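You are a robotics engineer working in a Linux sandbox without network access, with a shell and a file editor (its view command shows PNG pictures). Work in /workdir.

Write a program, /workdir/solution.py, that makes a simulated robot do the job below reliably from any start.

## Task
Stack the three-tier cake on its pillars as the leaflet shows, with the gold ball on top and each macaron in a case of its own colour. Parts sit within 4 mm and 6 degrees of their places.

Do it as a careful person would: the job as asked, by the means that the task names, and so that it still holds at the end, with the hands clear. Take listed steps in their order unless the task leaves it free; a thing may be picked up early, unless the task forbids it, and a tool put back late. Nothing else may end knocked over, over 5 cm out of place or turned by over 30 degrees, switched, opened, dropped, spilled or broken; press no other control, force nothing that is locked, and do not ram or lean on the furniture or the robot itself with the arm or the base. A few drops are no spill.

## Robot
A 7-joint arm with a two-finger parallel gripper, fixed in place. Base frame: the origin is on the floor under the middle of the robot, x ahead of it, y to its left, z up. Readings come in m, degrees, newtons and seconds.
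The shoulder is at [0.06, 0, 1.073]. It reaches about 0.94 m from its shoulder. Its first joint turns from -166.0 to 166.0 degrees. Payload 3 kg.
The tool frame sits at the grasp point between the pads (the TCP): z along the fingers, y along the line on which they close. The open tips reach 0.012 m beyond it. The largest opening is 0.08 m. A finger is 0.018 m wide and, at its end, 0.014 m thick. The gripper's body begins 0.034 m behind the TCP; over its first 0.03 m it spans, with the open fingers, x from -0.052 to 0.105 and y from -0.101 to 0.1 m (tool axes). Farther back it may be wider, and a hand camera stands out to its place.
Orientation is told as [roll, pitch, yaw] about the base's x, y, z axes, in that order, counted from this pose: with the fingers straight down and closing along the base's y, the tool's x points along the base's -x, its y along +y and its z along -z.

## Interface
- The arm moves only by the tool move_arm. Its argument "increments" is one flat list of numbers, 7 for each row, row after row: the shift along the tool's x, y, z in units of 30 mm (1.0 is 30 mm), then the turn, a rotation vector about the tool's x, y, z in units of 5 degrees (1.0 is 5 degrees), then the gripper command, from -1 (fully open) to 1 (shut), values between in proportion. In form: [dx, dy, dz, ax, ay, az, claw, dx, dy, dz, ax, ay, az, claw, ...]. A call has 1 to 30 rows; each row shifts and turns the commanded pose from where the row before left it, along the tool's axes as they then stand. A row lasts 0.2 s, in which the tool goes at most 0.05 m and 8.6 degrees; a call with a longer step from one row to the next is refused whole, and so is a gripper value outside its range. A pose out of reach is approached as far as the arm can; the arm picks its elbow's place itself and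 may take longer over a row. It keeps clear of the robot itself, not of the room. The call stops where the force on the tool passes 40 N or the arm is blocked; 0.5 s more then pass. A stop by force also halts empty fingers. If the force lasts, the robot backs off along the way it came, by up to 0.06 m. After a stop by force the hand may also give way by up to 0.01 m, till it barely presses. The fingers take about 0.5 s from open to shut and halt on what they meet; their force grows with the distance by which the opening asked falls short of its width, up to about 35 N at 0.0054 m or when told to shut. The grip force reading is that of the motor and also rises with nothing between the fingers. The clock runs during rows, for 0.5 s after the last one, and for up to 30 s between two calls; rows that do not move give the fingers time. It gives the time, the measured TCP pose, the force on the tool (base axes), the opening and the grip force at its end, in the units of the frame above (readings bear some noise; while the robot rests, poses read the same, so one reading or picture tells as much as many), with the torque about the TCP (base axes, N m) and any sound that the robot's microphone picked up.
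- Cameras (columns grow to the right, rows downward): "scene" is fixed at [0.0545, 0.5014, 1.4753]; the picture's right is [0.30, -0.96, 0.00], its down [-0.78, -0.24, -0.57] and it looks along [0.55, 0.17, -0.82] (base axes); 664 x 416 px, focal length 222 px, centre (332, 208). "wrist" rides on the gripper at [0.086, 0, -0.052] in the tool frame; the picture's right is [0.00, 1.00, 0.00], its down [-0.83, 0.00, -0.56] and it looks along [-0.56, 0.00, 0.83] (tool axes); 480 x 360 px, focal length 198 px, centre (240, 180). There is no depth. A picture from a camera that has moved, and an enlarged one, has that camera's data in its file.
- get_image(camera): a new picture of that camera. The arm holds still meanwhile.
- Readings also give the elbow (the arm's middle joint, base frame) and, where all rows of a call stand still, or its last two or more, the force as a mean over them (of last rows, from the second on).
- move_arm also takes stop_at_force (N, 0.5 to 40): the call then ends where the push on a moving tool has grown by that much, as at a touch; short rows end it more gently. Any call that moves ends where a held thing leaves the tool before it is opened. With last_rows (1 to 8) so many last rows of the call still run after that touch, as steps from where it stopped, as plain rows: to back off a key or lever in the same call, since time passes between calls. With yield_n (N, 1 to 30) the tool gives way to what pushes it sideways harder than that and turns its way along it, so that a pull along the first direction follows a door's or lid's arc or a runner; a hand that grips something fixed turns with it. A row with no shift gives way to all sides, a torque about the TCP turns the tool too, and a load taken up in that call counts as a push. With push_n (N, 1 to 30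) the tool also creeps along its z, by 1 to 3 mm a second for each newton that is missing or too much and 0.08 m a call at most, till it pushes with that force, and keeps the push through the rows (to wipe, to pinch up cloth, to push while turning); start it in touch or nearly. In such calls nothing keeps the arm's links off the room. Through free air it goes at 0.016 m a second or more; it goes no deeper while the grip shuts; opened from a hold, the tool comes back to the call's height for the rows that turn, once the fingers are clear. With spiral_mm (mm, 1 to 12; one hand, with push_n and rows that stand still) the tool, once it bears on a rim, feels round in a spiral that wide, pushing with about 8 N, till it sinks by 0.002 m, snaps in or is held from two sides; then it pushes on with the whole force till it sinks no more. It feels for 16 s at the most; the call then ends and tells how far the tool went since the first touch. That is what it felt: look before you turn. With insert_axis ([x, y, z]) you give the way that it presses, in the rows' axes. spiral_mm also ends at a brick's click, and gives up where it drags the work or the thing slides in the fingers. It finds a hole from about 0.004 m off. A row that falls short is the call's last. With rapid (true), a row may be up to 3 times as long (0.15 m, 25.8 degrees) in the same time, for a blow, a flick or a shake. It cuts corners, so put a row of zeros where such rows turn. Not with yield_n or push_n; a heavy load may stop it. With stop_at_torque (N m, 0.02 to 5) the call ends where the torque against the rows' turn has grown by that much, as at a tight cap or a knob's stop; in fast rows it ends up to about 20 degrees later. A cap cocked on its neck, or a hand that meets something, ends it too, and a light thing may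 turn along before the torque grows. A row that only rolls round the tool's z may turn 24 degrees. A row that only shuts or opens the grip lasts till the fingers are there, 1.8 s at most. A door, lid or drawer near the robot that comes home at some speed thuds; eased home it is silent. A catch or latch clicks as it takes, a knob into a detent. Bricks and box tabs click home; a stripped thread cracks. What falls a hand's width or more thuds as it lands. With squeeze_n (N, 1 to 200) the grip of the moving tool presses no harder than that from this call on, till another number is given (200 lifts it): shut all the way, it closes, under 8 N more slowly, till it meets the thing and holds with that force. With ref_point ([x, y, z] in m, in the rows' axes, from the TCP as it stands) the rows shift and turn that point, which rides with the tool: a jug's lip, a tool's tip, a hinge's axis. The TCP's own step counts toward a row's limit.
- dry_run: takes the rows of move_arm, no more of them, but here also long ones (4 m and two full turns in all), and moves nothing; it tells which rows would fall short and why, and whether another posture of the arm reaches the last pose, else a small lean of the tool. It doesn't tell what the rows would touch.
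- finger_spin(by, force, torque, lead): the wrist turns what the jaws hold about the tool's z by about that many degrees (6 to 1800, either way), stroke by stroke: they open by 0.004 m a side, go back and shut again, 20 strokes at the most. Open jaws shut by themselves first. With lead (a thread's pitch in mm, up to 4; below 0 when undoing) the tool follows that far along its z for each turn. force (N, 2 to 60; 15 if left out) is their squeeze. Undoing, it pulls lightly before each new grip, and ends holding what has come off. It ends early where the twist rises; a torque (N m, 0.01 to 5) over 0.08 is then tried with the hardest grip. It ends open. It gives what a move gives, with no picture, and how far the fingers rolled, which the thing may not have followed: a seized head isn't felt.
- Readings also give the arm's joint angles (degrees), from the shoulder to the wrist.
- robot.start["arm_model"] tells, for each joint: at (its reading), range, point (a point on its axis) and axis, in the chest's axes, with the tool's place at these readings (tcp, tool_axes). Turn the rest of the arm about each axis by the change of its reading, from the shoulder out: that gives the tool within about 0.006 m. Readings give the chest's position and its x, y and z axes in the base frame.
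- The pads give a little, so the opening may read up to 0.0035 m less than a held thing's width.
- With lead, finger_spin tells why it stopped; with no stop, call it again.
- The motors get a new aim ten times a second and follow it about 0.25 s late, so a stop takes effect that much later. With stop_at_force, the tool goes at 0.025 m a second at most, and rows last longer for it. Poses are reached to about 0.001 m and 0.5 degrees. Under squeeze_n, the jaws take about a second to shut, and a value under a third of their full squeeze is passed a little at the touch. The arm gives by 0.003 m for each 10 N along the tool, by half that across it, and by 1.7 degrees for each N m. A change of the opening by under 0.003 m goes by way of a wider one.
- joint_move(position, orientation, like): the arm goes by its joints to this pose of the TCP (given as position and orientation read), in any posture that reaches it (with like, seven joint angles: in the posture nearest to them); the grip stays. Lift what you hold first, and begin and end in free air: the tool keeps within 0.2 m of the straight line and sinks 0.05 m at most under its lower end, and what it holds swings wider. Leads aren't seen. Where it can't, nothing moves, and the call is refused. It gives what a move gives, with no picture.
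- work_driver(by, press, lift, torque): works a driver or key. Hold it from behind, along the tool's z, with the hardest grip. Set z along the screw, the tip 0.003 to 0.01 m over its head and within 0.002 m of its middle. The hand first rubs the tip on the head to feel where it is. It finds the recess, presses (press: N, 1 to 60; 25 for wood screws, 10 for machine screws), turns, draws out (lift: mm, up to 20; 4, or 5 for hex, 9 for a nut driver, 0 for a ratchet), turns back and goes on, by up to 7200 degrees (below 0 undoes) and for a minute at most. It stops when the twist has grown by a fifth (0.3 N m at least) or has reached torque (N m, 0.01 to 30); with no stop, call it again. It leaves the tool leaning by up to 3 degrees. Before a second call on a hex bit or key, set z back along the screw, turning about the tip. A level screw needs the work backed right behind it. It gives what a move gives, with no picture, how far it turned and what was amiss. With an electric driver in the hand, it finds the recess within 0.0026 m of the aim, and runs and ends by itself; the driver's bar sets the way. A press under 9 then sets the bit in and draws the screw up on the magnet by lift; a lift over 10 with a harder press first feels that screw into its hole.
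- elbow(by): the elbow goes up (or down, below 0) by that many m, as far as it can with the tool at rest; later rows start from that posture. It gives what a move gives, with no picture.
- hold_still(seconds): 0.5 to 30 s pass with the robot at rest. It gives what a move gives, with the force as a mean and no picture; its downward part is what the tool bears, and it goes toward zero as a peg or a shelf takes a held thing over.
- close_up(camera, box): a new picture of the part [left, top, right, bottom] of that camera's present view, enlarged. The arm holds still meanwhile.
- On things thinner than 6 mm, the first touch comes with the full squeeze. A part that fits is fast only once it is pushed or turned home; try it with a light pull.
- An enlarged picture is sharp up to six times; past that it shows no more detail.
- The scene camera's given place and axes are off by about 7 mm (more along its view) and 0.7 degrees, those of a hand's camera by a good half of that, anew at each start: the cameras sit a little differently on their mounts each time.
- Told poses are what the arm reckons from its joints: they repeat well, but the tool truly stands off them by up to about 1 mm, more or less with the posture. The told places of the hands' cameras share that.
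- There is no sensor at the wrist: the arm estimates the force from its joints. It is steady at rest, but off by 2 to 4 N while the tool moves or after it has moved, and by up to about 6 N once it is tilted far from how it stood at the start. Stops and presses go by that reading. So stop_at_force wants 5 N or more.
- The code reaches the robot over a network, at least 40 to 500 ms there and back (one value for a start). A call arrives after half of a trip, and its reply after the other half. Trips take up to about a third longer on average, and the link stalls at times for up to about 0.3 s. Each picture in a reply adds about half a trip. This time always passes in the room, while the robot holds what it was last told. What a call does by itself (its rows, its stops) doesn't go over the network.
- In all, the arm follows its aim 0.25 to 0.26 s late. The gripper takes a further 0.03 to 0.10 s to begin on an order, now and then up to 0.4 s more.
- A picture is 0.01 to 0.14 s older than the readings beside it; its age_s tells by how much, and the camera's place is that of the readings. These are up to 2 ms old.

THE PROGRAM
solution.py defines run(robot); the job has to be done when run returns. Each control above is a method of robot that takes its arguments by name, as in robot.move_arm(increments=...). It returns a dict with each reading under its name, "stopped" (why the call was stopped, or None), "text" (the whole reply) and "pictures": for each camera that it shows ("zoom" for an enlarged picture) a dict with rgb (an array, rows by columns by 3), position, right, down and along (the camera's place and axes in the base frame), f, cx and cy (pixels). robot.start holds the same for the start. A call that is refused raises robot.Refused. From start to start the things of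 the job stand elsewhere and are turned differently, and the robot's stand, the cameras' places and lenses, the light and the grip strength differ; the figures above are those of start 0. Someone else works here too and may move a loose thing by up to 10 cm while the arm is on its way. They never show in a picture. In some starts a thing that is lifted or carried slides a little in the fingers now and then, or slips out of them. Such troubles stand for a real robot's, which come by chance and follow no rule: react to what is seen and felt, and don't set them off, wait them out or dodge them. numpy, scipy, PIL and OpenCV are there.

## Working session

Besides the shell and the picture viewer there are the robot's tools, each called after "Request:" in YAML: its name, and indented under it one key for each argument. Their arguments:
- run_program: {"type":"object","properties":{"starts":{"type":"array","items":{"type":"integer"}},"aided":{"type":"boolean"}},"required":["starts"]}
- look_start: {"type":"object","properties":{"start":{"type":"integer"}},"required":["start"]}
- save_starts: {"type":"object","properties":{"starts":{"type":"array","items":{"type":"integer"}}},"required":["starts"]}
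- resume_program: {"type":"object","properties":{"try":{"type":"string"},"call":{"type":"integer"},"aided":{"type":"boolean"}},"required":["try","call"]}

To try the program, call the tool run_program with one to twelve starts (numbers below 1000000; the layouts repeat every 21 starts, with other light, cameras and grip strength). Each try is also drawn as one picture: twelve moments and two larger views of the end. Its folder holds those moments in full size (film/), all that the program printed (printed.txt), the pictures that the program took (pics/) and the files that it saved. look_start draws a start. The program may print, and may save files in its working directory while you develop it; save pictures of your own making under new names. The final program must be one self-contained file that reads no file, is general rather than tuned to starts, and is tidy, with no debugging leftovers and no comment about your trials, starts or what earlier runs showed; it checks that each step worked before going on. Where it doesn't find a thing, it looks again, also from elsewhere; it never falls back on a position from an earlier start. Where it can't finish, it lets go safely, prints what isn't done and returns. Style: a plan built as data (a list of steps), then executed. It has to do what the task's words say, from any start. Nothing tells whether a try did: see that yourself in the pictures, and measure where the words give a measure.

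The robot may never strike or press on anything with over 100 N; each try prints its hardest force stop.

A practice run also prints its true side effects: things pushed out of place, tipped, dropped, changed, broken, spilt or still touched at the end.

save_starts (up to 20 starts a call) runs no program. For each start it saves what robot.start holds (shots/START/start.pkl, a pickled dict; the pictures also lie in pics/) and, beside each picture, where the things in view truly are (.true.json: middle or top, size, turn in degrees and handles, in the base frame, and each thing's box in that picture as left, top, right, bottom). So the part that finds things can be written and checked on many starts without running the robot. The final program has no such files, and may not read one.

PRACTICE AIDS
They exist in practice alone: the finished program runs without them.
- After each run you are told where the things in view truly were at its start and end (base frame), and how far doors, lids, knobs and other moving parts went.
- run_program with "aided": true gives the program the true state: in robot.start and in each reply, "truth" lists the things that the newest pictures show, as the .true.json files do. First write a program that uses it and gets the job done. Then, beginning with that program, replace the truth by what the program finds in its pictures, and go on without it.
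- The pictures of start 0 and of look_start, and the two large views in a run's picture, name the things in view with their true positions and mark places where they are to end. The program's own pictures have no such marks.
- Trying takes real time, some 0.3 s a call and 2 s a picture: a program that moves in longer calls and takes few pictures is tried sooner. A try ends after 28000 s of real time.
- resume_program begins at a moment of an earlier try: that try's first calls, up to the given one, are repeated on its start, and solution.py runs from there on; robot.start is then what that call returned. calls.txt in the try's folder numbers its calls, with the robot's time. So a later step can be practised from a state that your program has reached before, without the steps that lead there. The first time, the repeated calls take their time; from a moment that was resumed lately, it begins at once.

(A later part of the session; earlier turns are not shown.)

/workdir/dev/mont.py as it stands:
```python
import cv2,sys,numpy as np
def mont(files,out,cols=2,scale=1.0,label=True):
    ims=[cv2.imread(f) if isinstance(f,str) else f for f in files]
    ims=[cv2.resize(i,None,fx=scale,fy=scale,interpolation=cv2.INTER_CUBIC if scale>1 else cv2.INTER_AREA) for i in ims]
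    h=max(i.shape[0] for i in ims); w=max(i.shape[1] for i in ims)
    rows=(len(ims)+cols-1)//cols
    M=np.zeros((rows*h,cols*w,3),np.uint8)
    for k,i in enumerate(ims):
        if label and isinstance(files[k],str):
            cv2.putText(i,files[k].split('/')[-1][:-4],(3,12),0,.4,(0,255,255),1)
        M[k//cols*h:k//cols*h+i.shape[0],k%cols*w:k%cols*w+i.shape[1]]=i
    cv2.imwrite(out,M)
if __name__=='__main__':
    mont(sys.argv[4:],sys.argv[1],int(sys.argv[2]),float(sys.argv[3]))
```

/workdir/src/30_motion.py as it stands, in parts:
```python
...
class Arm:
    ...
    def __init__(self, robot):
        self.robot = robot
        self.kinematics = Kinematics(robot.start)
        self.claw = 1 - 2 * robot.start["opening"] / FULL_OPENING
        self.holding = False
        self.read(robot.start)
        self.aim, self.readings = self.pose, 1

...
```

Request:
run_program:
  starts: [0,1,2,3,4,5,6,7,8,9]
  aided: true

```text
start 0: the program ran to its end; ended at 51 s after 46 calls; force stops 0; side effects: none; picture: runs/009_start0/film.png
truly, at the start (base frame, m): middle tier middle [0.128, 0.736, 0.774], turned -84.0 degrees; top tier middle [0.028, 0.561, 0.77], turned -46.0 degrees; long pillar middle [0.562, 0.398, 0.801], turned 130.0 degrees; long pillar middle [0.592, 0.363, 0.801], turned 130.0 degrees; long pillar middle [0.621, 0.327, 0.801], turned 130.0 degrees; long pillar middle [0.65, 0.292, 0.801], turned 130.0 degrees; short pillar middle [0.521, 0.363, 0.792], turned 130.0 degrees; short pillar middle [0.55, 0.328, 0.792], turned 130.0 degrees; short pillar middle [0.58, 0.293, 0.792], turned 130.0 degrees; short pillar middle [0.609, 0.257, 0.792], turned 130.0 degrees; chocolate ball middle [0.614, 0.144, 0.754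], turned -108.0 degrees; teal macaron middle [0.689, 0.448, 0.752], turned 0.0 degrees; yellow macaron middle [0.441, 0.227, 0.757], turned -146.0 degrees; pink macaron middle [0.554, -0.008, 0.752], turned -42.0 degrees; teal macaron middle [0.458, 0.058, 0.752], turned -159.0 degrees; yellow macaron middle [0.77, 0.293, 0.752], turned -140.0 degrees
truly, at the end (base frame, m): middle tier middle [0.128, 0.736, 0.774], turned -84.0 degrees; top tier middle [0.028, 0.561, 0.77], turned -46.0 degrees; long pillar middle [0.562, 0.398, 0.801], turned 130.0 degrees; long pillar middle [0.592, 0.363, 0.801], turned 130.0 degrees; long pillar middle [0.621, 0.327, 0.801], turned 130.0 degrees; long pillar middle [0.65, 0.292, 0.801], turned 130.0 degrees; short pillar middle [0.521, 0.363, 0.792], turned 130.0 degrees; short pillar middle [0.55, 0.328, 0.792], turned 130.0 degrees; short pillar middle [0.58, 0.293, 0.792], turned 130.0 degrees; short pillar middle [0.609, 0.257, 0.792], turned 130.0 degrees; chocolate ball middle [0.614, 0.144, 0.754], turned -108.0 degrees; teal macaron middle [0.689, 0.448, 0.752], turned 0.0 degrees; yellow macaron middle [0.441, 0.227, 0.757], turned -146.0 degrees; pink macaron middle [0.554, -0.008, 0.752], turned -42.0 degrees; yellow macaron middle [0.77, 0.293, 0.752], turned -140.0 degrees; pink macaron middle [0.633, 0.062, 0.752], turned 127.0 degrees
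True True [ 63.  27.   0.  75.   0. 101.  -0.] [ 40.  30.  31.  74. -12. 102.   8.] [0.8 0.3]
B [0.326 0.436 0.812]
True True [80. 28.  1. 70.  6. 99. 23.] [57. 32. 36. 70. -8. 99. 32.] [0.5 0.2]
True True [59. 24.  0. 75.  0. 99. -0.] [ 37.  26.  29.  75. -10.  99.   7.] [0.8 0.4]
True True [ 40.  35.  -1.  58.  -6. 104. -20.] [ 27.  37.  21.  57. -17. 106. -15.] [1.1 0.3]
True True [ 28.  20.  -2.  82.  -9.  93. -31.] [ 12.  20.  18.  82. -14.  94. -28.] [0.6 0.3]
True True [59. 25.  0. 93.  0. 92. -0.] [ 34.  28.  30.  93. -11.  93.   8.] [0.7 0.1]
True True [ 59. -34.  -0. 158.   0.  44.  -0.] [ 34. -36.  25. 157.  21.  46. -16.] [1.1 0.2]
True True [ 60.  -2.  -2. 130. -13.  53. -82.] [ 35.  -2.  23. 130. -11.  53. -83.] [0.4 0.2]
True True [  58.    2.    0.  122.    0.   56. -171.] [  35.    2.   23.  123.   -1.   55. -170.] [0.5 0.2]
True True [ 57.  -2.   2. 130.  12.  54.  77.] [ 34.  -2.  25. 130.  13.  54.  77.] [0.4 0.3]
real 41.3355655670166

start 1: the program ran to its end; ended at 49 s after 45 calls; force stops 0; side effects: none; picture: runs/009_start1/film.png
truly, at the start (base frame, m): middle tier middle [0.231, 0.713, 0.774], turned -134.0 degrees; top tier middle [0.031, 0.678, 0.77], turned 35.0 degrees; long pillar middle [0.689, 0.469, 0.801], turned 125.0 degrees; long pillar middle [0.716, 0.432, 0.801], turned 125.0 degrees; long pillar middle [0.743, 0.394, 0.801], turned 125.0 degrees; long pillar middle [0.769, 0.356, 0.801], turned 125.0 degrees; short pillar middle [0.645, 0.438, 0.792], turned 125.0 degrees; short pillar middle [0.672, 0.4, 0.792], turned 125.0 degrees; short pillar middle [0.698, 0.363, 0.792], turned 125.0 degrees; short pillar middle [0.725, 0.325, 0.792], turned 125.0 degrees; chocolate ball middle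 [0.632, 0.083, 0.751], turned -80.0 degrees; teal macaron middle [0.503, 0.309, 0.757], turned 110.0 degrees; yellow macaron middle [0.75, 0.177, 0.752], turned -171.0 degrees; pink macaron middle [0.477, 0.244, 0.757], turned -133.0 degrees; teal macaron middle [0.39, 0.222, 0.755], turned 160.0 degrees; yellow macaron middle [0.537, 0.057, 0.752], turned 105.0 degrees
truly, at the end (base frame, m): middle tier middle [0.231, 0.713, 0.774], turned -134.0 degrees; top tier middle [0.031, 0.678, 0.77], turned 35.0 degrees; long pillar middle [0.689, 0.469, 0.801], turned 125.0 degrees; long pillar middle [0.716, 0.432, 0.801], turned 125.0 degrees; long pillar middle [0.743, 0.394, 0.801], turned 125.0 degrees; long pillar middle [0.769, 0.356, 0.801], turned 125.0 degrees; short pillar middle [0.645, 0.438, 0.792], turned 125.0 degrees; short pillar middle [0.672, 0.4, 0.792], turned 125.0 degrees; short pillar middle [0.698, 0.363, 0.792], turned 125.0 degrees; short pillar middle [0.725, 0.325, 0.792], turned 125.0 degrees; chocolate ball middle [0.632, 0.083, 0.751], turned -80.0 degrees; teal macaron middle [0.503, 0.309, 0.757], turned 110.0 degrees; yellow macaron middle [0.75, 0.177, 0.752], turned -171.0 degrees; pink macaron middle [0.477, 0.244, 0.757], turned -133.0 degrees; teal macaron middle [0.39, 0.222, 0.755], turned 160.0 degrees; pink macaron middle [0.446, 0.159, 0.754], turned -143.0 degrees
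False False [ 54.  56.   0.  38.  -0. 121.   0.] [ 60. -38.   1. 150.   1.  68.  61.] [352.   58.4]
B [0.343 0.476 0.812]
True True [ 80.  34.   1.  59.   6. 103.  22.] [ 76.  34.   8.  59.   2. 103.  24.] [0.3 0.2]
True True [ 59.  36.   0.  56.  -0. 106.  -0.] [ 57.  36.   3.  55.  -2. 106.   1.] [1. 0.]
True True [ 42.  35.  -1.  58.  -5. 104. -19.] [ 42.  35.  -1.  58.  -5. 104. -19.] [0.5 0. ]
True True [ 30.  28.  -2.  69.  -8.  98. -30.] [ 34.  28.  -7.  70.  -6.  98. -32.] [0.4 0. ]
True True [59. 34.  0. 79. -0. 97. -0.] [56. 34.  5. 79. -2. 97.  1.] [0.8 0.1]
True True [ 59. -25.  -0. 151.   0.  42.  -0.] [ 57. -25.   2. 151.   2.  42.  -1.] [0.4 0.3]
True True [ 61.   5.  -2. 121. -12.  55. -83.] [ 60.   4.  -1. 122. -12.  54. -83.] [0.4 0.2]
True True [  59.    9.   -0.  113.    0.   58. -171.] [  53.    9.    6.  113.   -1.   58. -170.] [0.4 0.2]
True True [ 58.   5.   2. 121.  12.  56.  78.] [ 65.   5.  -6. 121.  13.  56.  78.] [0.9 0.2]
real 42.114630937576294

start 2: the program crashed; ended at 0 s after 1 calls; force stops 0; side effects: none; picture: runs/009_start2/film.png
truly, at the start (base frame, m): middle tier middle [0.093, 0.749, 0.774], turned -140.0 degrees; top tier middle [-0.018, 0.598, 0.77], turned -64.0 degrees; long pillar middle [0.499, 0.445, 0.801], turned 135.0 degrees; long pillar middle [0.531, 0.412, 0.801], turned 135.0 degrees; long pillar middle [0.564, 0.38, 0.801], turned 135.0 degrees; long pillar middle [0.596, 0.347, 0.801], turned 135.0 degrees; short pillar middle [0.46, 0.407, 0.792], turned 135.0 degrees; short pillar middle [0.493, 0.374, 0.792], turned 135.0 degrees; short pillar middle [0.525, 0.342, 0.792], turned 135.0 degrees; short pillar middle [0.558, 0.309, 0.792], turned 135.0 degrees; chocolate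 ball middle [0.414, 0.384, 0.751], turned -91.0 degrees; teal macaron middle [0.335, 0.21, 0.755], turned -54.0 degrees; yellow macaron middle [0.419, 0.165, 0.757], turned 92.0 degrees; pink macaron middle [0.55, 0.152, 0.752], turned -131.0 degrees; teal macaron middle [0.515, 0.267, 0.753], turned 34.0 degrees; yellow macaron middle [0.694, 0.437, 0.752], turned 78.0 degrees
truly, at the end (base frame, m): middle tier middle [0.093, 0.749, 0.774], turned -140.0 degrees; top tier middle [-0.018, 0.598, 0.77], turned -64.0 degrees; long pillar middle [0.499, 0.445, 0.801], turned 135.0 degrees; long pillar middle [0.531, 0.412, 0.801], turned 135.0 degrees; long pillar middle [0.564, 0.38, 0.801], turned 135.0 degrees; long pillar middle [0.596, 0.347, 0.801], turned 135.0 degrees; short pillar middle [0.46, 0.407, 0.792], turned 135.0 degrees; short pillar middle [0.493, 0.374, 0.792], turned 135.0 degrees; short pillar middle [0.525, 0.342, 0.792], turned 135.0 degrees; short pillar middle [0.558, 0.309, 0.792], turned 135.0 degrees; chocolate ball middle [0.414, 0.384, 0.751], turned -91.0 degrees; teal macaron middle [0.335, 0.21, 0.755], turned -54.0 degrees; yellow macaron middle [0.419, 0.165, 0.757], turned 92.0 degrees; pink macaron middle [0.55, 0.152, 0.752], turned -131.0 degrees; teal macaron middle [0.515, 0.267, 0.753], turned 34.0 degrees; yellow macaron middle [0.694, 0.437, 0.752], turned 78.0 degrees
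Traceback (most recent call last):
  File "solution.py", line 384, in run
    arm.move([arm.aim.shifted(Z*(1.1-arm.aim.p[2]))])
    ~~~~~~~~^^^^^^^^^^^^^^^^^^^^^^^^^^^^^^^^^^^^^^^^^
  File "solution.py", line 350, in move
    stopped = self.follow(path, speed, rest)
  File "solution.py", line 337, in follow
    reply = self.robot.move_arm(increments=self.rows(chunk), **options)
Refused: -1.005 is not a number from -1 to 1

start 3: the program ran to its end; ended at 55 s after 46 calls; force stops 0; side effects: none; picture: runs/009_start3/film.png
truly, at the start (base frame, m): middle tier middle [0.351, 0.565, 0.774], turned -59.0 degrees; top tier middle [0.202, 0.453, 0.77], turned -130.0 degrees; long pillar middle [0.755, 0.245, 0.801], turned 137.0 degrees; long pillar middle [0.789, 0.214, 0.801], turned 137.0 degrees; long pillar middle [0.822, 0.183, 0.801], turned 137.0 degrees; long pillar middle [0.856, 0.152, 0.801], turned 137.0 degrees; short pillar middle [0.718, 0.206, 0.792], turned 137.0 degrees; short pillar middle [0.752, 0.175, 0.792], turned 137.0 degrees; short pillar middle [0.786, 0.143, 0.792], turned 137.0 degrees; short pillar middle [0.819, 0.112, 0.792], turned 137.0 degrees; chocolate ball middle [0.776, 0.393, 0.751], turned 27.0 degrees; teal macaron middle [0.595, 0.13, 0.757], turned -176.0 degrees; yellow macaron middle [0.782, 0.056, 0.756], turned 50.0 degrees; pink macaron middle [0.734, -0.074, 0.752], turned 120.0 degrees; teal macaron middle [0.659, -0.002, 0.757], turned -162.0 degrees; yellow macaron middle [0.713, 0.038, 0.757], turned 127.0 degrees
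truly, at the end (base frame, m): middle tier middle [0.351, 0.565, 0.774], turned -59.0 degrees; top tier middle [0.202, 0.453, 0.77], turned -130.0 degrees; long pillar middle [0.755, 0.245, 0.801], turned 137.0 degrees; long pillar middle [0.789, 0.214, 0.801], turned 137.0 degrees; long pillar middle [0.822, 0.183, 0.801], turned 137.0 degrees; long pillar middle [0.856, 0.152, 0.801], turned 137.0 degrees; short pillar middle [0.718, 0.206, 0.792], turned 137.0 degrees; short pillar middle [0.752, 0.175, 0.792], turned 137.0 degrees; short pillar middle [0.786, 0.143, 0.792], turned 137.0 degrees; short pillar middle [0.819, 0.112, 0.792], turned 137.0 degrees; chocolate ball middle [0.776, 0.393, 0.751], turned 27.0 degrees; teal macaron middle [0.595, 0.13, 0.757], turned -176.0 degrees; yellow macaron middle [0.782, 0.056, 0.756], turned 50.0 degrees; pink macaron middle [0.734, -0.074, 0.752], turned 120.0 degrees; teal macaron middle [0.659, -0.002, 0.757], turned -162.0 degrees; yellow macaron middle [0.713, 0.038, 0.757], turned 127.0 degrees
True True [ 35.  32.  -0.  67.  -0. 104.  -0.] [ 32.  32.   6.  67.  -3. 104.   1.] [0.3 0.3]
B [0.499 0.329 0.812]
True True [ 58.  34.   1.  59.   6. 103.  22.] [ 50.  35.  13.  59.   0. 103.  26.] [0.9 0.4]
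True True [ 37.  35.   0.  59.  -0. 105.  -0.] [ 32.  34.   7.  59.  -3. 105.   2.] [0.6 0.1]
True True [ 19.  35.  -1.  58.  -5. 104. -19.] [ 17.  35.   2.  58.  -7. 104. -19.] [0.7 0. ]
True True [  8.  27.  -2.  71.  -8.  97. -30.] [  8.  27.  -2.  71.  -8.  97. -30.] [1.1 0. ]
True True [37. 33. -0. 81. -0. 96. -0.] [32. 33.  7. 81. -3. 97.  2.] [0.3 0.3]
True True [ 37. -26.  -0. 152.   0.  42.  -0.] [ 30. -26.   7. 152.   4.  42.  -3.] [0.6 0.1]
True True [ 39.   4.  -2. 123. -12.  54. -83.] [ 34.   4.   3. 122. -12.  54. -83.] [0.4 0.2]
True True [  36.    8.   -0.  114.   -0.   57. -171.] [  29.    8.    8.  114.   -1.   58. -170.] [0.6 0.2]
True True [ 35.   4.   2. 122.  12.  55.  78.] [ 36.   4.   1. 122.  12.  55.  78.] [0.6 0.2]
real 42.24636459350586

start 4: the program ran to its end; ended at 48 s after 45 calls; force stops 0; side effects: none; picture: runs/009_start4/film.png
truly, at the start (base frame, m): middle tier middle [0.25, 0.693, 0.774], turned -46.0 degrees; top tier middle [0.101, 0.586, 0.77], turned 83.0 degrees; long pillar middle [0.706, 0.395, 0.801], turned 160.0 degrees; long pillar middle [0.749, 0.38, 0.801], turned 160.0 degrees; long pillar middle [0.792, 0.364, 0.801], turned 160.0 degrees; long pillar middle [0.835, 0.348, 0.801], turned 160.0 degrees; short pillar middle [0.687, 0.345, 0.792], turned 160.0 degrees; short pillar middle [0.73, 0.329, 0.792], turned 160.0 degrees; short pillar middle [0.773, 0.313, 0.792], turned 160.0 degrees; short pillar middle [0.816, 0.297, 0.792], turned 160.0 degrees; chocolate ball middle [0.601, 0.148, 0.756], turned 93.0 degrees; teal macaron middle [0.707, 0.008, 0.752], turned 79.0 degrees; yellow macaron middle [0.464, 0.172, 0.756], turned 55.0 degrees; pink macaron middle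 [0.662, 0.188, 0.754], turned 63.0 degrees; teal macaron middle [0.58, 0.206, 0.757], turned -34.0 degrees; yellow macaron middle [0.597, 0.017, 0.755], turned -140.0 degrees
truly, at the end (base frame, m): middle tier middle [0.25, 0.693, 0.774], turned -46.0 degrees; top tier middle [0.101, 0.586, 0.77], turned 83.0 degrees; long pillar middle [0.706, 0.395, 0.801], turned 160.0 degrees; long pillar middle [0.749, 0.38, 0.801], turned 160.0 degrees; long pillar middle [0.792, 0.364, 0.801], turned 160.0 degrees; long pillar middle [0.835, 0.348, 0.801], turned 160.0 degrees; short pillar middle [0.687, 0.345, 0.792], turned 160.0 degrees; short pillar middle [0.73, 0.329, 0.792], turned 160.0 degrees; short pillar middle [0.773, 0.313, 0.792], turned 160.0 degrees; short pillar middle [0.816, 0.297, 0.792], turned 160.0 degrees; chocolate ball middle [0.601, 0.148, 0.756], turned 93.0 degrees; teal macaron middle [0.707, 0.008, 0.752], turned 79.0 degrees; yellow macaron middle [0.464, 0.172, 0.756], turned 55.0 degrees; pink macaron middle [0.662, 0.188, 0.754], turned 63.0 degrees; teal macaron middle [0.58, 0.206, 0.757], turned -34.0 degrees; yellow macaron middle [0.597, 0.017, 0.755], turned -140.0 degrees
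False False [ 50.  54.  -0.  38.   0. 119.   0.] [ 50.  -6.   1. 121.   0.  65.  51.] [165.9  54.2]
B [0.413 0.403 0.812]
True True [ 70.  34.   1.  60.   6. 103.  23.] [ 62.  34.  14.  60.   0. 102.  26.] [0.5 0.3]
True True [ 49.  30.  -0.  65.   0. 102.   0.] [ 44.  31.   8.  65.  -4. 103.   2.] [0.7 0.2]
True True [ 31.  35.  -1.  58.  -5. 104. -20.] [ 28.  35.   2.  58.  -7. 104. -19.] [0.6 0.2]
True True [ 19.  24.  -2.  76.  -9.  96. -31.] [ 21.  24.  -4.  75.  -8.  96. -31.] [0.6 0.2]
True True [49. 30.  0. 85.  0. 95.  0.] [43. 30.  8. 85. -3. 95.  2.] [0.4 0.2]
True True [ 49. -29.   0. 154.  -0.  42.   0.] [ 43. -28.   6. 154.   4.  42.  -3.] [1.2 0.2]
True True [ 50.   2.  -2. 125. -12.  54. -83.] [ 48.   2.   1. 125. -13.  54. -82.] [0.6 0.2]
True True [  48.    6.    0.  117.    0.   57. -171.] [  43.    6.    6.  118.   -1.   56. -170.] [0.3 0.3]
True True [ 47.   2.   2. 125.  12.  55.  78.] [ 45.   2.   4. 125.  12.  55.  78.] [0.7 0.2]
real 40.90437602996826

start 5: the program ran to its end; ended at 54 s after 46 calls; force stops 0; side effects: none; picture: runs/009_start5/film.png
truly, at the start (base frame, m): middle tier middle [0.139, 0.72, 0.774], turned -39.0 degrees; top tier middle [0.006, 0.588, 0.77], turned 12.0 degrees; long pillar middle [0.569, 0.374, 0.801], turned 135.0 degrees; long pillar middle [0.602, 0.342, 0.801], turned 135.0 degrees; long pillar middle [0.634, 0.309, 0.801], turned 135.0 degrees; long pillar middle [0.667, 0.276, 0.801], turned 135.0 degrees; short pillar middle [0.531, 0.336, 0.792], turned 135.0 degrees; short pillar middle [0.564, 0.303, 0.792], turned 135.0 degrees; short pillar middle [0.596, 0.271, 0.792], turned 135.0 degrees; short pillar middle [0.629, 0.238, 0.792], turned 135.0 degrees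; chocolate ball middle [0.582, 0.224, 0.751], turned 10.0 degrees; teal macaron middle [0.75, 0.399, 0.752], turned 50.0 degrees; yellow macaron middle [0.36, 0.214, 0.755], turned 143.0 degrees; pink macaron middle [0.741, 0.165, 0.752], turned 39.0 degrees; teal macaron middle [0.437, 0.272, 0.757], turned 97.0 degrees; yellow macaron middle [0.803, 0.346, 0.752], turned -111.0 degrees
truly, at the end (base frame, m): middle tier middle [0.139, 0.72, 0.774], turned -39.0 degrees; top tier middle [0.006, 0.588, 0.77], turned 12.0 degrees; long pillar middle [0.569, 0.374, 0.801], turned 135.0 degrees; long pillar middle [0.602, 0.342, 0.801], turned 135.0 degrees; long pillar middle [0.634, 0.309, 0.801], turned 135.0 degrees; long pillar middle [0.667, 0.276, 0.801], turned 135.0 degrees; short pillar middle [0.531, 0.336, 0.792], turned 135.0 degrees; short pillar middle [0.564, 0.303, 0.792], turned 135.0 degrees; short pillar middle [0.596, 0.271, 0.792], turned 135.0 degrees; short pillar middle [0.629, 0.238, 0.792], turned 135.0 degrees; chocolate ball middle [0.582, 0.224, 0.751], turned 10.0 degrees; teal macaron middle [0.75, 0.399, 0.752], turned 50.0 degrees; yellow macaron middle [0.36, 0.214, 0.755], turned 143.0 degrees; pink macaron middle [0.741, 0.165, 0.752], turned 39.0 degrees; teal macaron middle [0.437, 0.272, 0.757], turned 97.0 degrees; yellow macaron middle [0.803, 0.346, 0.752], turned -111.0 degrees
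True True [60. 24.  0. 79. -0. 99. -0.] [56. 24.  6. 79. -2. 99.  1.] [0.4 0.2]
B [0.32  0.435 0.812]
True True [81. 27.  1. 72.  7. 98. 23.] [72. 27. 14. 72.  1. 98. 26.] [0.7 0.3]
True True [59. 23.  0. 76. -0. 98. -0.] [56. 24.  4. 76. -1. 99.  1.] [0.7 0.1]
True True [ 40.  35.  -1.  58.  -6. 104. -20.] [ 40.  35.  -1.  58.  -5. 104. -20.] [0.3 0.1]
True True [ 28.  19.  -2.  84.  -9.  93. -32.] [ 31.  19.  -5.  84.  -8.  93. -32.] [1.5 0.1]
True True [59. 24.  0. 94. -0. 92. -0.] [54. 24.  6. 94. -2. 92.  2.] [0.3 0. ]
True True [ 59. -35.  -0. 159.  -0.  44.   0.] [ 55. -35.   4. 158.   4.  44.  -3.] [0.6 0.1]
True True [ 61.  -3.  -2. 131. -13.  53. -82.] [ 61.  -3.  -2. 131. -13.  53. -82.] [0.7 0.1]
True True [  58.    1.   -0.  123.   -0.   55. -171.] [  60.    1.   -1.  124.   -0.   55. -170.] [0.4 0.3]
True True [ 57.  -3.   2. 131.  12.  54.  77.] [ 53.  -3.   6. 131.  13.  54.  77.] [0.2 0.2]
real 41.830065965652466

start 6: the program ran to its end; ended at 58 s after 46 calls; force stops 0; side effects: none; picture: runs/009_start6/film.png
truly, at the start (base frame, m): middle tier middle [0.296, 0.633, 0.774], turned -43.0 degrees; top tier middle [0.106, 0.578, 0.77], turned 151.0 degrees; long pillar middle [0.683, 0.308, 0.801], turned 136.0 degrees; long pillar middle [0.716, 0.276, 0.801], turned 136.0 degrees; long pillar middle [0.75, 0.245, 0.801], turned 136.0 degrees; long pillar middle [0.783, 0.213, 0.801], turned 136.0 degrees; short pillar middle [0.646, 0.269, 0.792], turned 136.0 degrees; short pillar middle [0.679, 0.237, 0.792], turned 136.0 degrees; short pillar middle [0.712, 0.206, 0.792], turned 136.0 degrees; short pillar middle [0.745, 0.174, 0.792], turned 136.0 degrees; chocolate ball middle [0.825, 0.319, 0.751],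 turned -180.0 degrees; teal macaron middle [0.631, 0.075, 0.757], turned -139.0 degrees; yellow macaron middle [0.556, 0.267, 0.755], turned -131.0 degrees; pink macaron middle [0.726, 0.054, 0.752], turned -135.0 degrees; teal macaron middle [0.614, 0.001, 0.755], turned -175.0 degrees; yellow macaron middle [0.771, 0.399, 0.752], turned -65.0 degrees
truly, at the end (base frame, m): middle tier middle [0.296, 0.633, 0.774], turned -43.0 degrees; top tier middle [0.106, 0.578, 0.77], turned 151.0 degrees; long pillar middle [0.683, 0.308, 0.801], turned 136.0 degrees; long pillar middle [0.716, 0.276, 0.801], turned 136.0 degrees; long pillar middle [0.75, 0.245, 0.801], turned 136.0 degrees; long pillar middle [0.783, 0.213, 0.801], turned 136.0 degrees; short pillar middle [0.646, 0.269, 0.792], turned 136.0 degrees; short pillar middle [0.679, 0.237, 0.792], turned 136.0 degrees; short pillar middle [0.712, 0.206, 0.792], turned 136.0 degrees; short pillar middle [0.745, 0.174, 0.792], turned 136.0 degrees; chocolate ball middle [0.825, 0.319, 0.751], turned -180.0 degrees; teal macaron middle [0.631, 0.075, 0.757], turned -139.0 degrees; yellow macaron middle [0.556, 0.267, 0.755], turned -131.0 degrees; pink macaron middle [0.726, 0.054, 0.752], turned -135.0 degrees; teal macaron middle [0.614, 0.001, 0.755], turned -175.0 degrees; yellow macaron middle [0.771, 0.399, 0.752], turned -65.0 degrees
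True True [ 44.  30.   0.  70.   0. 102.  -0.] [ 55.  30. -15.  70.   6. 103.  -4.] [0.4 0.3]
B [0.432 0.396 0.812]
True True [ 68.  34.   1.  60.   6. 103.  22.] [ 74.  34.  -8.  60.  11. 103.  20.] [0.6 0.3]
True True [ 47.  33.   0.  62.   0. 104.  -0.] [ 55.  33. -12.  62.   6. 104.  -3.] [0.7 0.3]
True True [ 29.  35.  -1.  58.  -5. 104. -19.] [ 40.  37. -20.  57.   4. 105. -24.] [0.7 0.3]
True True [ 17.  26.  -2.  73.  -8.  97. -31.] [ 32.  28. -22.  73.  -0.  97. -36.] [1.  0.3]
True True [47. 31.  0. 83.  0. 96. -0.] [ 55.  32. -11.  83.   4.  96.  -4.] [0.6 0.5]
True True [ 47. -27.  -0. 153.  -0.  42.  -0.] [ 59. -28. -12. 153.  -8.  43.   6.] [0.7 0.2]
True True [ 48.   3.  -2. 124. -12.  54. -83.] [ 66.   3. -19. 124. -11.  54. -84.] [0.5 0.4]
True True [  46.    7.    0.  116.    0.   57. -171.] [  58.    7.  -13.  116.    2.   57. -172.] [0.7 0.1]
True True [ 45.   3.   2. 124.  12.  55.  78.] [ 66.   3. -20. 124.  13.  55.  77.] [0.5 0.2]
real 44.58091616630554

start 7: the program ran to its end; ended at 54 s after 46 calls; force stops 0; side effects: none; picture: runs/009_start7/film.png
truly, at the start (base frame, m): middle tier middle [0.273, 0.677, 0.774], turned 49.0 degrees; top tier middle [0.159, 0.53, 0.77], turned -18.0 degrees; long pillar middle [0.661, 0.36, 0.801], turned 138.0 degrees; long pillar middle [0.695, 0.329, 0.801], turned 138.0 degrees; long pillar middle [0.729, 0.298, 0.801], turned 138.0 degrees; long pillar middle [0.763, 0.268, 0.801], turned 138.0 degrees; short pillar middle [0.625, 0.321, 0.792], turned 138.0 degrees; short pillar middle [0.659, 0.29, 0.792], turned 138.0 degrees; short pillar middle [0.693, 0.259, 0.792], turned 138.0 degrees; short pillar middle [0.727, 0.228, 0.792], turned 138.0 degrees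; chocolate ball middle [0.807, 0.439, 0.751], turned 26.0 degrees; teal macaron middle [0.549, 0.107, 0.757], turned 160.0 degrees; yellow macaron middle [0.562, 0.231, 0.757], turned 63.0 degrees; pink macaron middle [0.891, 0.217, 0.752], turned -168.0 degrees; teal macaron middle [0.622, 0.158, 0.757], turned -32.0 degrees; yellow macaron middle [0.76, 0.058, 0.752], turned -143.0 degrees
truly, at the end (base frame, m): middle tier middle [0.273, 0.677, 0.774], turned 49.0 degrees; top tier middle [0.159, 0.53, 0.77], turned -18.0 degrees; long pillar middle [0.661, 0.36, 0.801], turned 138.0 degrees; long pillar middle [0.695, 0.329, 0.801], turned 138.0 degrees; long pillar middle [0.729, 0.298, 0.801], turned 138.0 degrees; long pillar middle [0.763, 0.268, 0.801], turned 138.0 degrees; short pillar middle [0.625, 0.321, 0.792], turned 138.0 degrees; short pillar middle [0.659, 0.29, 0.792], turned 138.0 degrees; short pillar middle [0.693, 0.259, 0.792], turned 138.0 degrees; short pillar middle [0.727, 0.228, 0.792], turned 138.0 degrees; teal macaron middle [0.549, 0.107, 0.757], turned 160.0 degrees; yellow macaron middle [0.562, 0.231, 0.757], turned 63.0 degrees; pink macaron middle [0.891, 0.217, 0.752], turned -168.0 degrees; teal macaron middle [0.622, 0.158, 0.757], turned -32.0 degrees; yellow macaron middle [0.76, 0.058, 0.752], turned -143.0 degrees; pink macaron middle [0.706, -0.018, 0.752], turned -180.0 degrees
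True True [ 49.  35.   0.  61.  -0. 106.  -0.] [ 56.  36. -11.  61.   5. 106.  -3.] [0.6 0.1]
B [0.428 0.397 0.812]
True True [ 68.  34.   1.  60.   6. 103.  23.] [ 71.  34.  -4.  59.   8. 103.  21.] [0.1 0.3]
True True [ 47.  32.   0.  63.  -0. 103.  -0.] [ 54.  32. -11.  63.   5. 103.  -3.] [0.6 0.3]
True True [ 29.  35.  -1.  58.  -5. 104. -20.] [ 39.  36. -18.  58.   3. 104. -24.] [0.6 0.3]
True True [ 18.  25.  -2.  74.  -9.  96. -31.] [ 32.  27. -21.  74.  -1.  96. -35.] [0.8 0.3]
True True [47. 31.  0. 84. -0. 95. -0.] [ 55.  31. -10.  84.   4.  96.  -3.] [0.6 0.1]
True True [ 47. -27.  -0. 153.   0.  42.  -0.] [ 58. -28. -10. 153.  -8.  42.   6.] [1.  0.3]
True True [ 49.   3.  -2. 124. -12.  54. -83.] [ 64.   2. -17. 124. -11.  54. -84.] [0.7 0.3]
True True [  47.    7.    0.  116.    0.   57. -171.] [  57.    7.  -11.  116.    2.   57. -172.] [0.7 0.1]
True True [ 46.   3.   2. 124.  12.  55.  78.] [ 66.   3. -18. 124.  13.  55.  77.] [0.3 0.4]
real 41.805798292160034

start 8: the program ran to its end; ended at 54 s after 46 calls; force stops 0; side effects: none; picture: runs/009_start8/film.png
truly, at the start (base frame, m): middle tier middle [0.142, 0.74, 0.774], turned 133.0 degrees; top tier middle [0.051, 0.585, 0.77], turned -58.0 degrees; long pillar middle [0.553, 0.392, 0.801], turned 140.0 degrees; long pillar middle [0.588, 0.362, 0.801], turned 140.0 degrees; long pillar middle [0.623, 0.332, 0.801], turned 140.0 degrees; long pillar middle [0.658, 0.303, 0.801], turned 140.0 degrees; short pillar middle [0.518, 0.351, 0.792], turned 140.0 degrees; short pillar middle [0.553, 0.321, 0.792], turned 140.0 degrees; short pillar middle [0.588, 0.291, 0.792], turned 140.0 degrees; short pillar middle [0.623, 0.262, 0.792], turned 140.0 degrees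; chocolate ball middle [0.741, 0.369, 0.751], turned -149.0 degrees; teal macaron middle [0.657, 0.048, 0.752], turned 32.0 degrees; yellow macaron middle [0.48, 0.198, 0.757], turned -97.0 degrees; pink macaron middle [0.405, 0.119, 0.752], turned 136.0 degrees; teal macaron middle [0.543, 0.074, 0.756], turned 38.0 degrees; yellow macaron middle [0.743, 0.187, 0.752], turned -139.0 degrees
truly, at the end (base frame, m): middle tier middle [0.142, 0.74, 0.774], turned 133.0 degrees; top tier middle [0.051, 0.585, 0.77], turned -58.0 degrees; long pillar middle [0.553, 0.392, 0.801], turned 140.0 degrees; long pillar middle [0.588, 0.362, 0.801], turned 140.0 degrees; long pillar middle [0.623, 0.332, 0.801], turned 140.0 degrees; long pillar middle [0.658, 0.303, 0.801], turned 140.0 degrees; short pillar middle [0.518, 0.351, 0.792], turned 140.0 degrees; short pillar middle [0.553, 0.321, 0.792], turned 140.0 degrees; short pillar middle [0.588, 0.291, 0.792], turned 140.0 degrees; short pillar middle [0.623, 0.262, 0.792], turned 140.0 degrees; chocolate ball middle [0.741, 0.369, 0.751], turned -149.0 degrees; teal macaron middle [0.657, 0.048, 0.752], turned 32.0 degrees; yellow macaron middle [0.48, 0.198, 0.757], turned -97.0 degrees; pink macaron middle [0.405, 0.119, 0.752], turned 136.0 degrees; teal macaron middle [0.543, 0.074, 0.756], turned 38.0 degrees; yellow macaron middle [0.743, 0.187, 0.752], turned -139.0 degrees
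True True [ 62.  28.  -0.  73.  -0. 101.   0.] [ 41.  30.  28.  73. -11. 102.   7.] [0.5 0.4]
B [0.324 0.443 0.812]
True True [ 81.  29.   1.  68.   6. 100.  23.] [ 59.  32.  34.  68.  -8. 100.  31.] [0.9 0.2]
True True [59. 25. -0. 73. -0. 99.  0.] [ 40.  28.  27.  73. -10. 100.   6.] [0.3 0.3]
True True [ 41.  35.  -1.  58.  -6. 104. -20.] [ 28.  36.  19.  58. -16. 105. -15.] [0.3 0.2]
True True [ 29.  20.  -2.  81.  -9.  94. -31.] [ 15.  21.  16.  81. -14.  95. -28.] [0.4 0.2]
True True [59. 26. -0. 91.  0. 93.  0.] [ 38.  28.  26.  91. -10.  93.   8.] [0.5 0.3]
True True [ 59. -33.   0. 157.  -0.  43.   0.] [ 36. -35.  24. 157.  19.  46. -14.] [0.6 0.3]
True True [ 61.  -1.  -2. 129. -13.  53. -82.] [ 38.  -2.  21. 129. -12.  53. -83.] [0.6 0.4]
True True [  59.    3.    0.  122.   -0.   56. -171.] [  37.    3.   22.  121.   -1.   56. -170.] [0.5 0.2]
True True [ 58.  -1.   2. 129.  12.  54.  78.] [ 36.  -1.  23. 129.  13.  54.  77.] [0.6 0.4]
real 39.68980669975281

start 9: the program crashed; ended at 0 s after 1 calls; force stops 0; side effects: none; picture: runs/009_start9/film.png
truly, at the start (base frame, m): middle tier middle [0.173, 0.776, 0.774], turned -176.0 degrees; top tier middle [0.054, 0.591, 0.77], turned 45.0 degrees; long pillar middle [0.569, 0.445, 0.801], turned 135.0 degrees; long pillar middle [0.602, 0.412, 0.801], turned 135.0 degrees; long pillar middle [0.634, 0.38, 0.801], turned 135.0 degrees; long pillar middle [0.667, 0.347, 0.801], turned 135.0 degrees; short pillar middle [0.531, 0.407, 0.792], turned 135.0 degrees; short pillar middle [0.564, 0.374, 0.792], turned 135.0 degrees; short pillar middle [0.596, 0.342, 0.792], turned 135.0 degrees; short pillar middle [0.629, 0.309, 0.792], turned 135.0 degrees; chocolate ball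 middle [0.61, 0.239, 0.751], turned -168.0 degrees; teal macaron middle [0.462, 0.114, 0.752], turned -37.0 degrees; yellow macaron middle [0.396, 0.267, 0.757], turned 166.0 degrees; pink macaron middle [0.573, 0.136, 0.752], turned 96.0 degrees; teal macaron middle [0.429, 0.203, 0.754], turned -128.0 degrees; yellow macaron middle [0.652, 0.544, 0.752], turned -54.0 degrees
truly, at the end (base frame, m): middle tier middle [0.173, 0.776, 0.774], turned -176.0 degrees; top tier middle [0.054, 0.591, 0.77], turned 45.0 degrees; long pillar middle [0.569, 0.445, 0.801], turned 135.0 degrees; long pillar middle [0.602, 0.412, 0.801], turned 135.0 degrees; long pillar middle [0.634, 0.38, 0.801], turned 135.0 degrees; long pillar middle [0.667, 0.347, 0.801], turned 135.0 degrees; short pillar middle [0.531, 0.407, 0.792], turned 135.0 degrees; short pillar middle [0.564, 0.374, 0.792], turned 135.0 degrees; short pillar middle [0.596, 0.342, 0.792], turned 135.0 degrees; short pillar middle [0.629, 0.309, 0.792], turned 135.0 degrees; chocolate ball middle [0.61, 0.239, 0.751], turned -168.0 degrees; teal macaron middle [0.462, 0.114, 0.752], turned -37.0 degrees; yellow macaron middle [0.396, 0.267, 0.757], turned 166.0 degrees; pink macaron middle [0.573, 0.136, 0.752], turned 96.0 degrees; teal macaron middle [0.429, 0.203, 0.754], turned -128.0 degrees; yellow macaron middle [0.652, 0.544, 0.752], turned -54.0 degrees
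Traceback (most recent call last):
  File "solution.py", line 384, in run
    arm.move([arm.aim.shifted(Z*(1.1-arm.aim.p[2]))])
    ~~~~~~~~^^^^^^^^^^^^^^^^^^^^^^^^^^^^^^^^^^^^^^^^^
  File "solution.py", line 350, in move
    stopped = self.follow(path, speed, rest)
  File "solution.py", line 337, in follow
    reply = self.robot.move_arm(increments=self.rows(chunk), **options)
Refused: -1.0025 is not a number from -1 to 1
```

```bash
cd /workdir; sed -i 's|self.claw = 1 - 2 \* robot.start\["opening"\] / FULL_OPENING|self.claw = max(-1.0, 1 - 2 * robot.start["opening"] / FULL_OPENING)|' src/30_motion.py
ls runs/009_start6/pics/*.png | xargs -n1 basename | tr '\n' ' '; python3 dev/mont.py /tmp/a.png 4 .85 $(ls runs/009_start6/pics/*.png | tail -13 | head -12) $(ls runs/009_start8/pics/*.png | tail -13 | sed -n '3,6p')
```

```text
000_scene.png 000_wrist.png 006_wrist.png 011_wrist.png 012_zoom.png 017_wrist.png 018_zoom.png 023_wrist.png 024_zoom.png 028_wrist.png 029_zoom.png 034_zoom.png 039_zoom.png 044_zoom.png 049_zoom.png 055_zoom.png 
```

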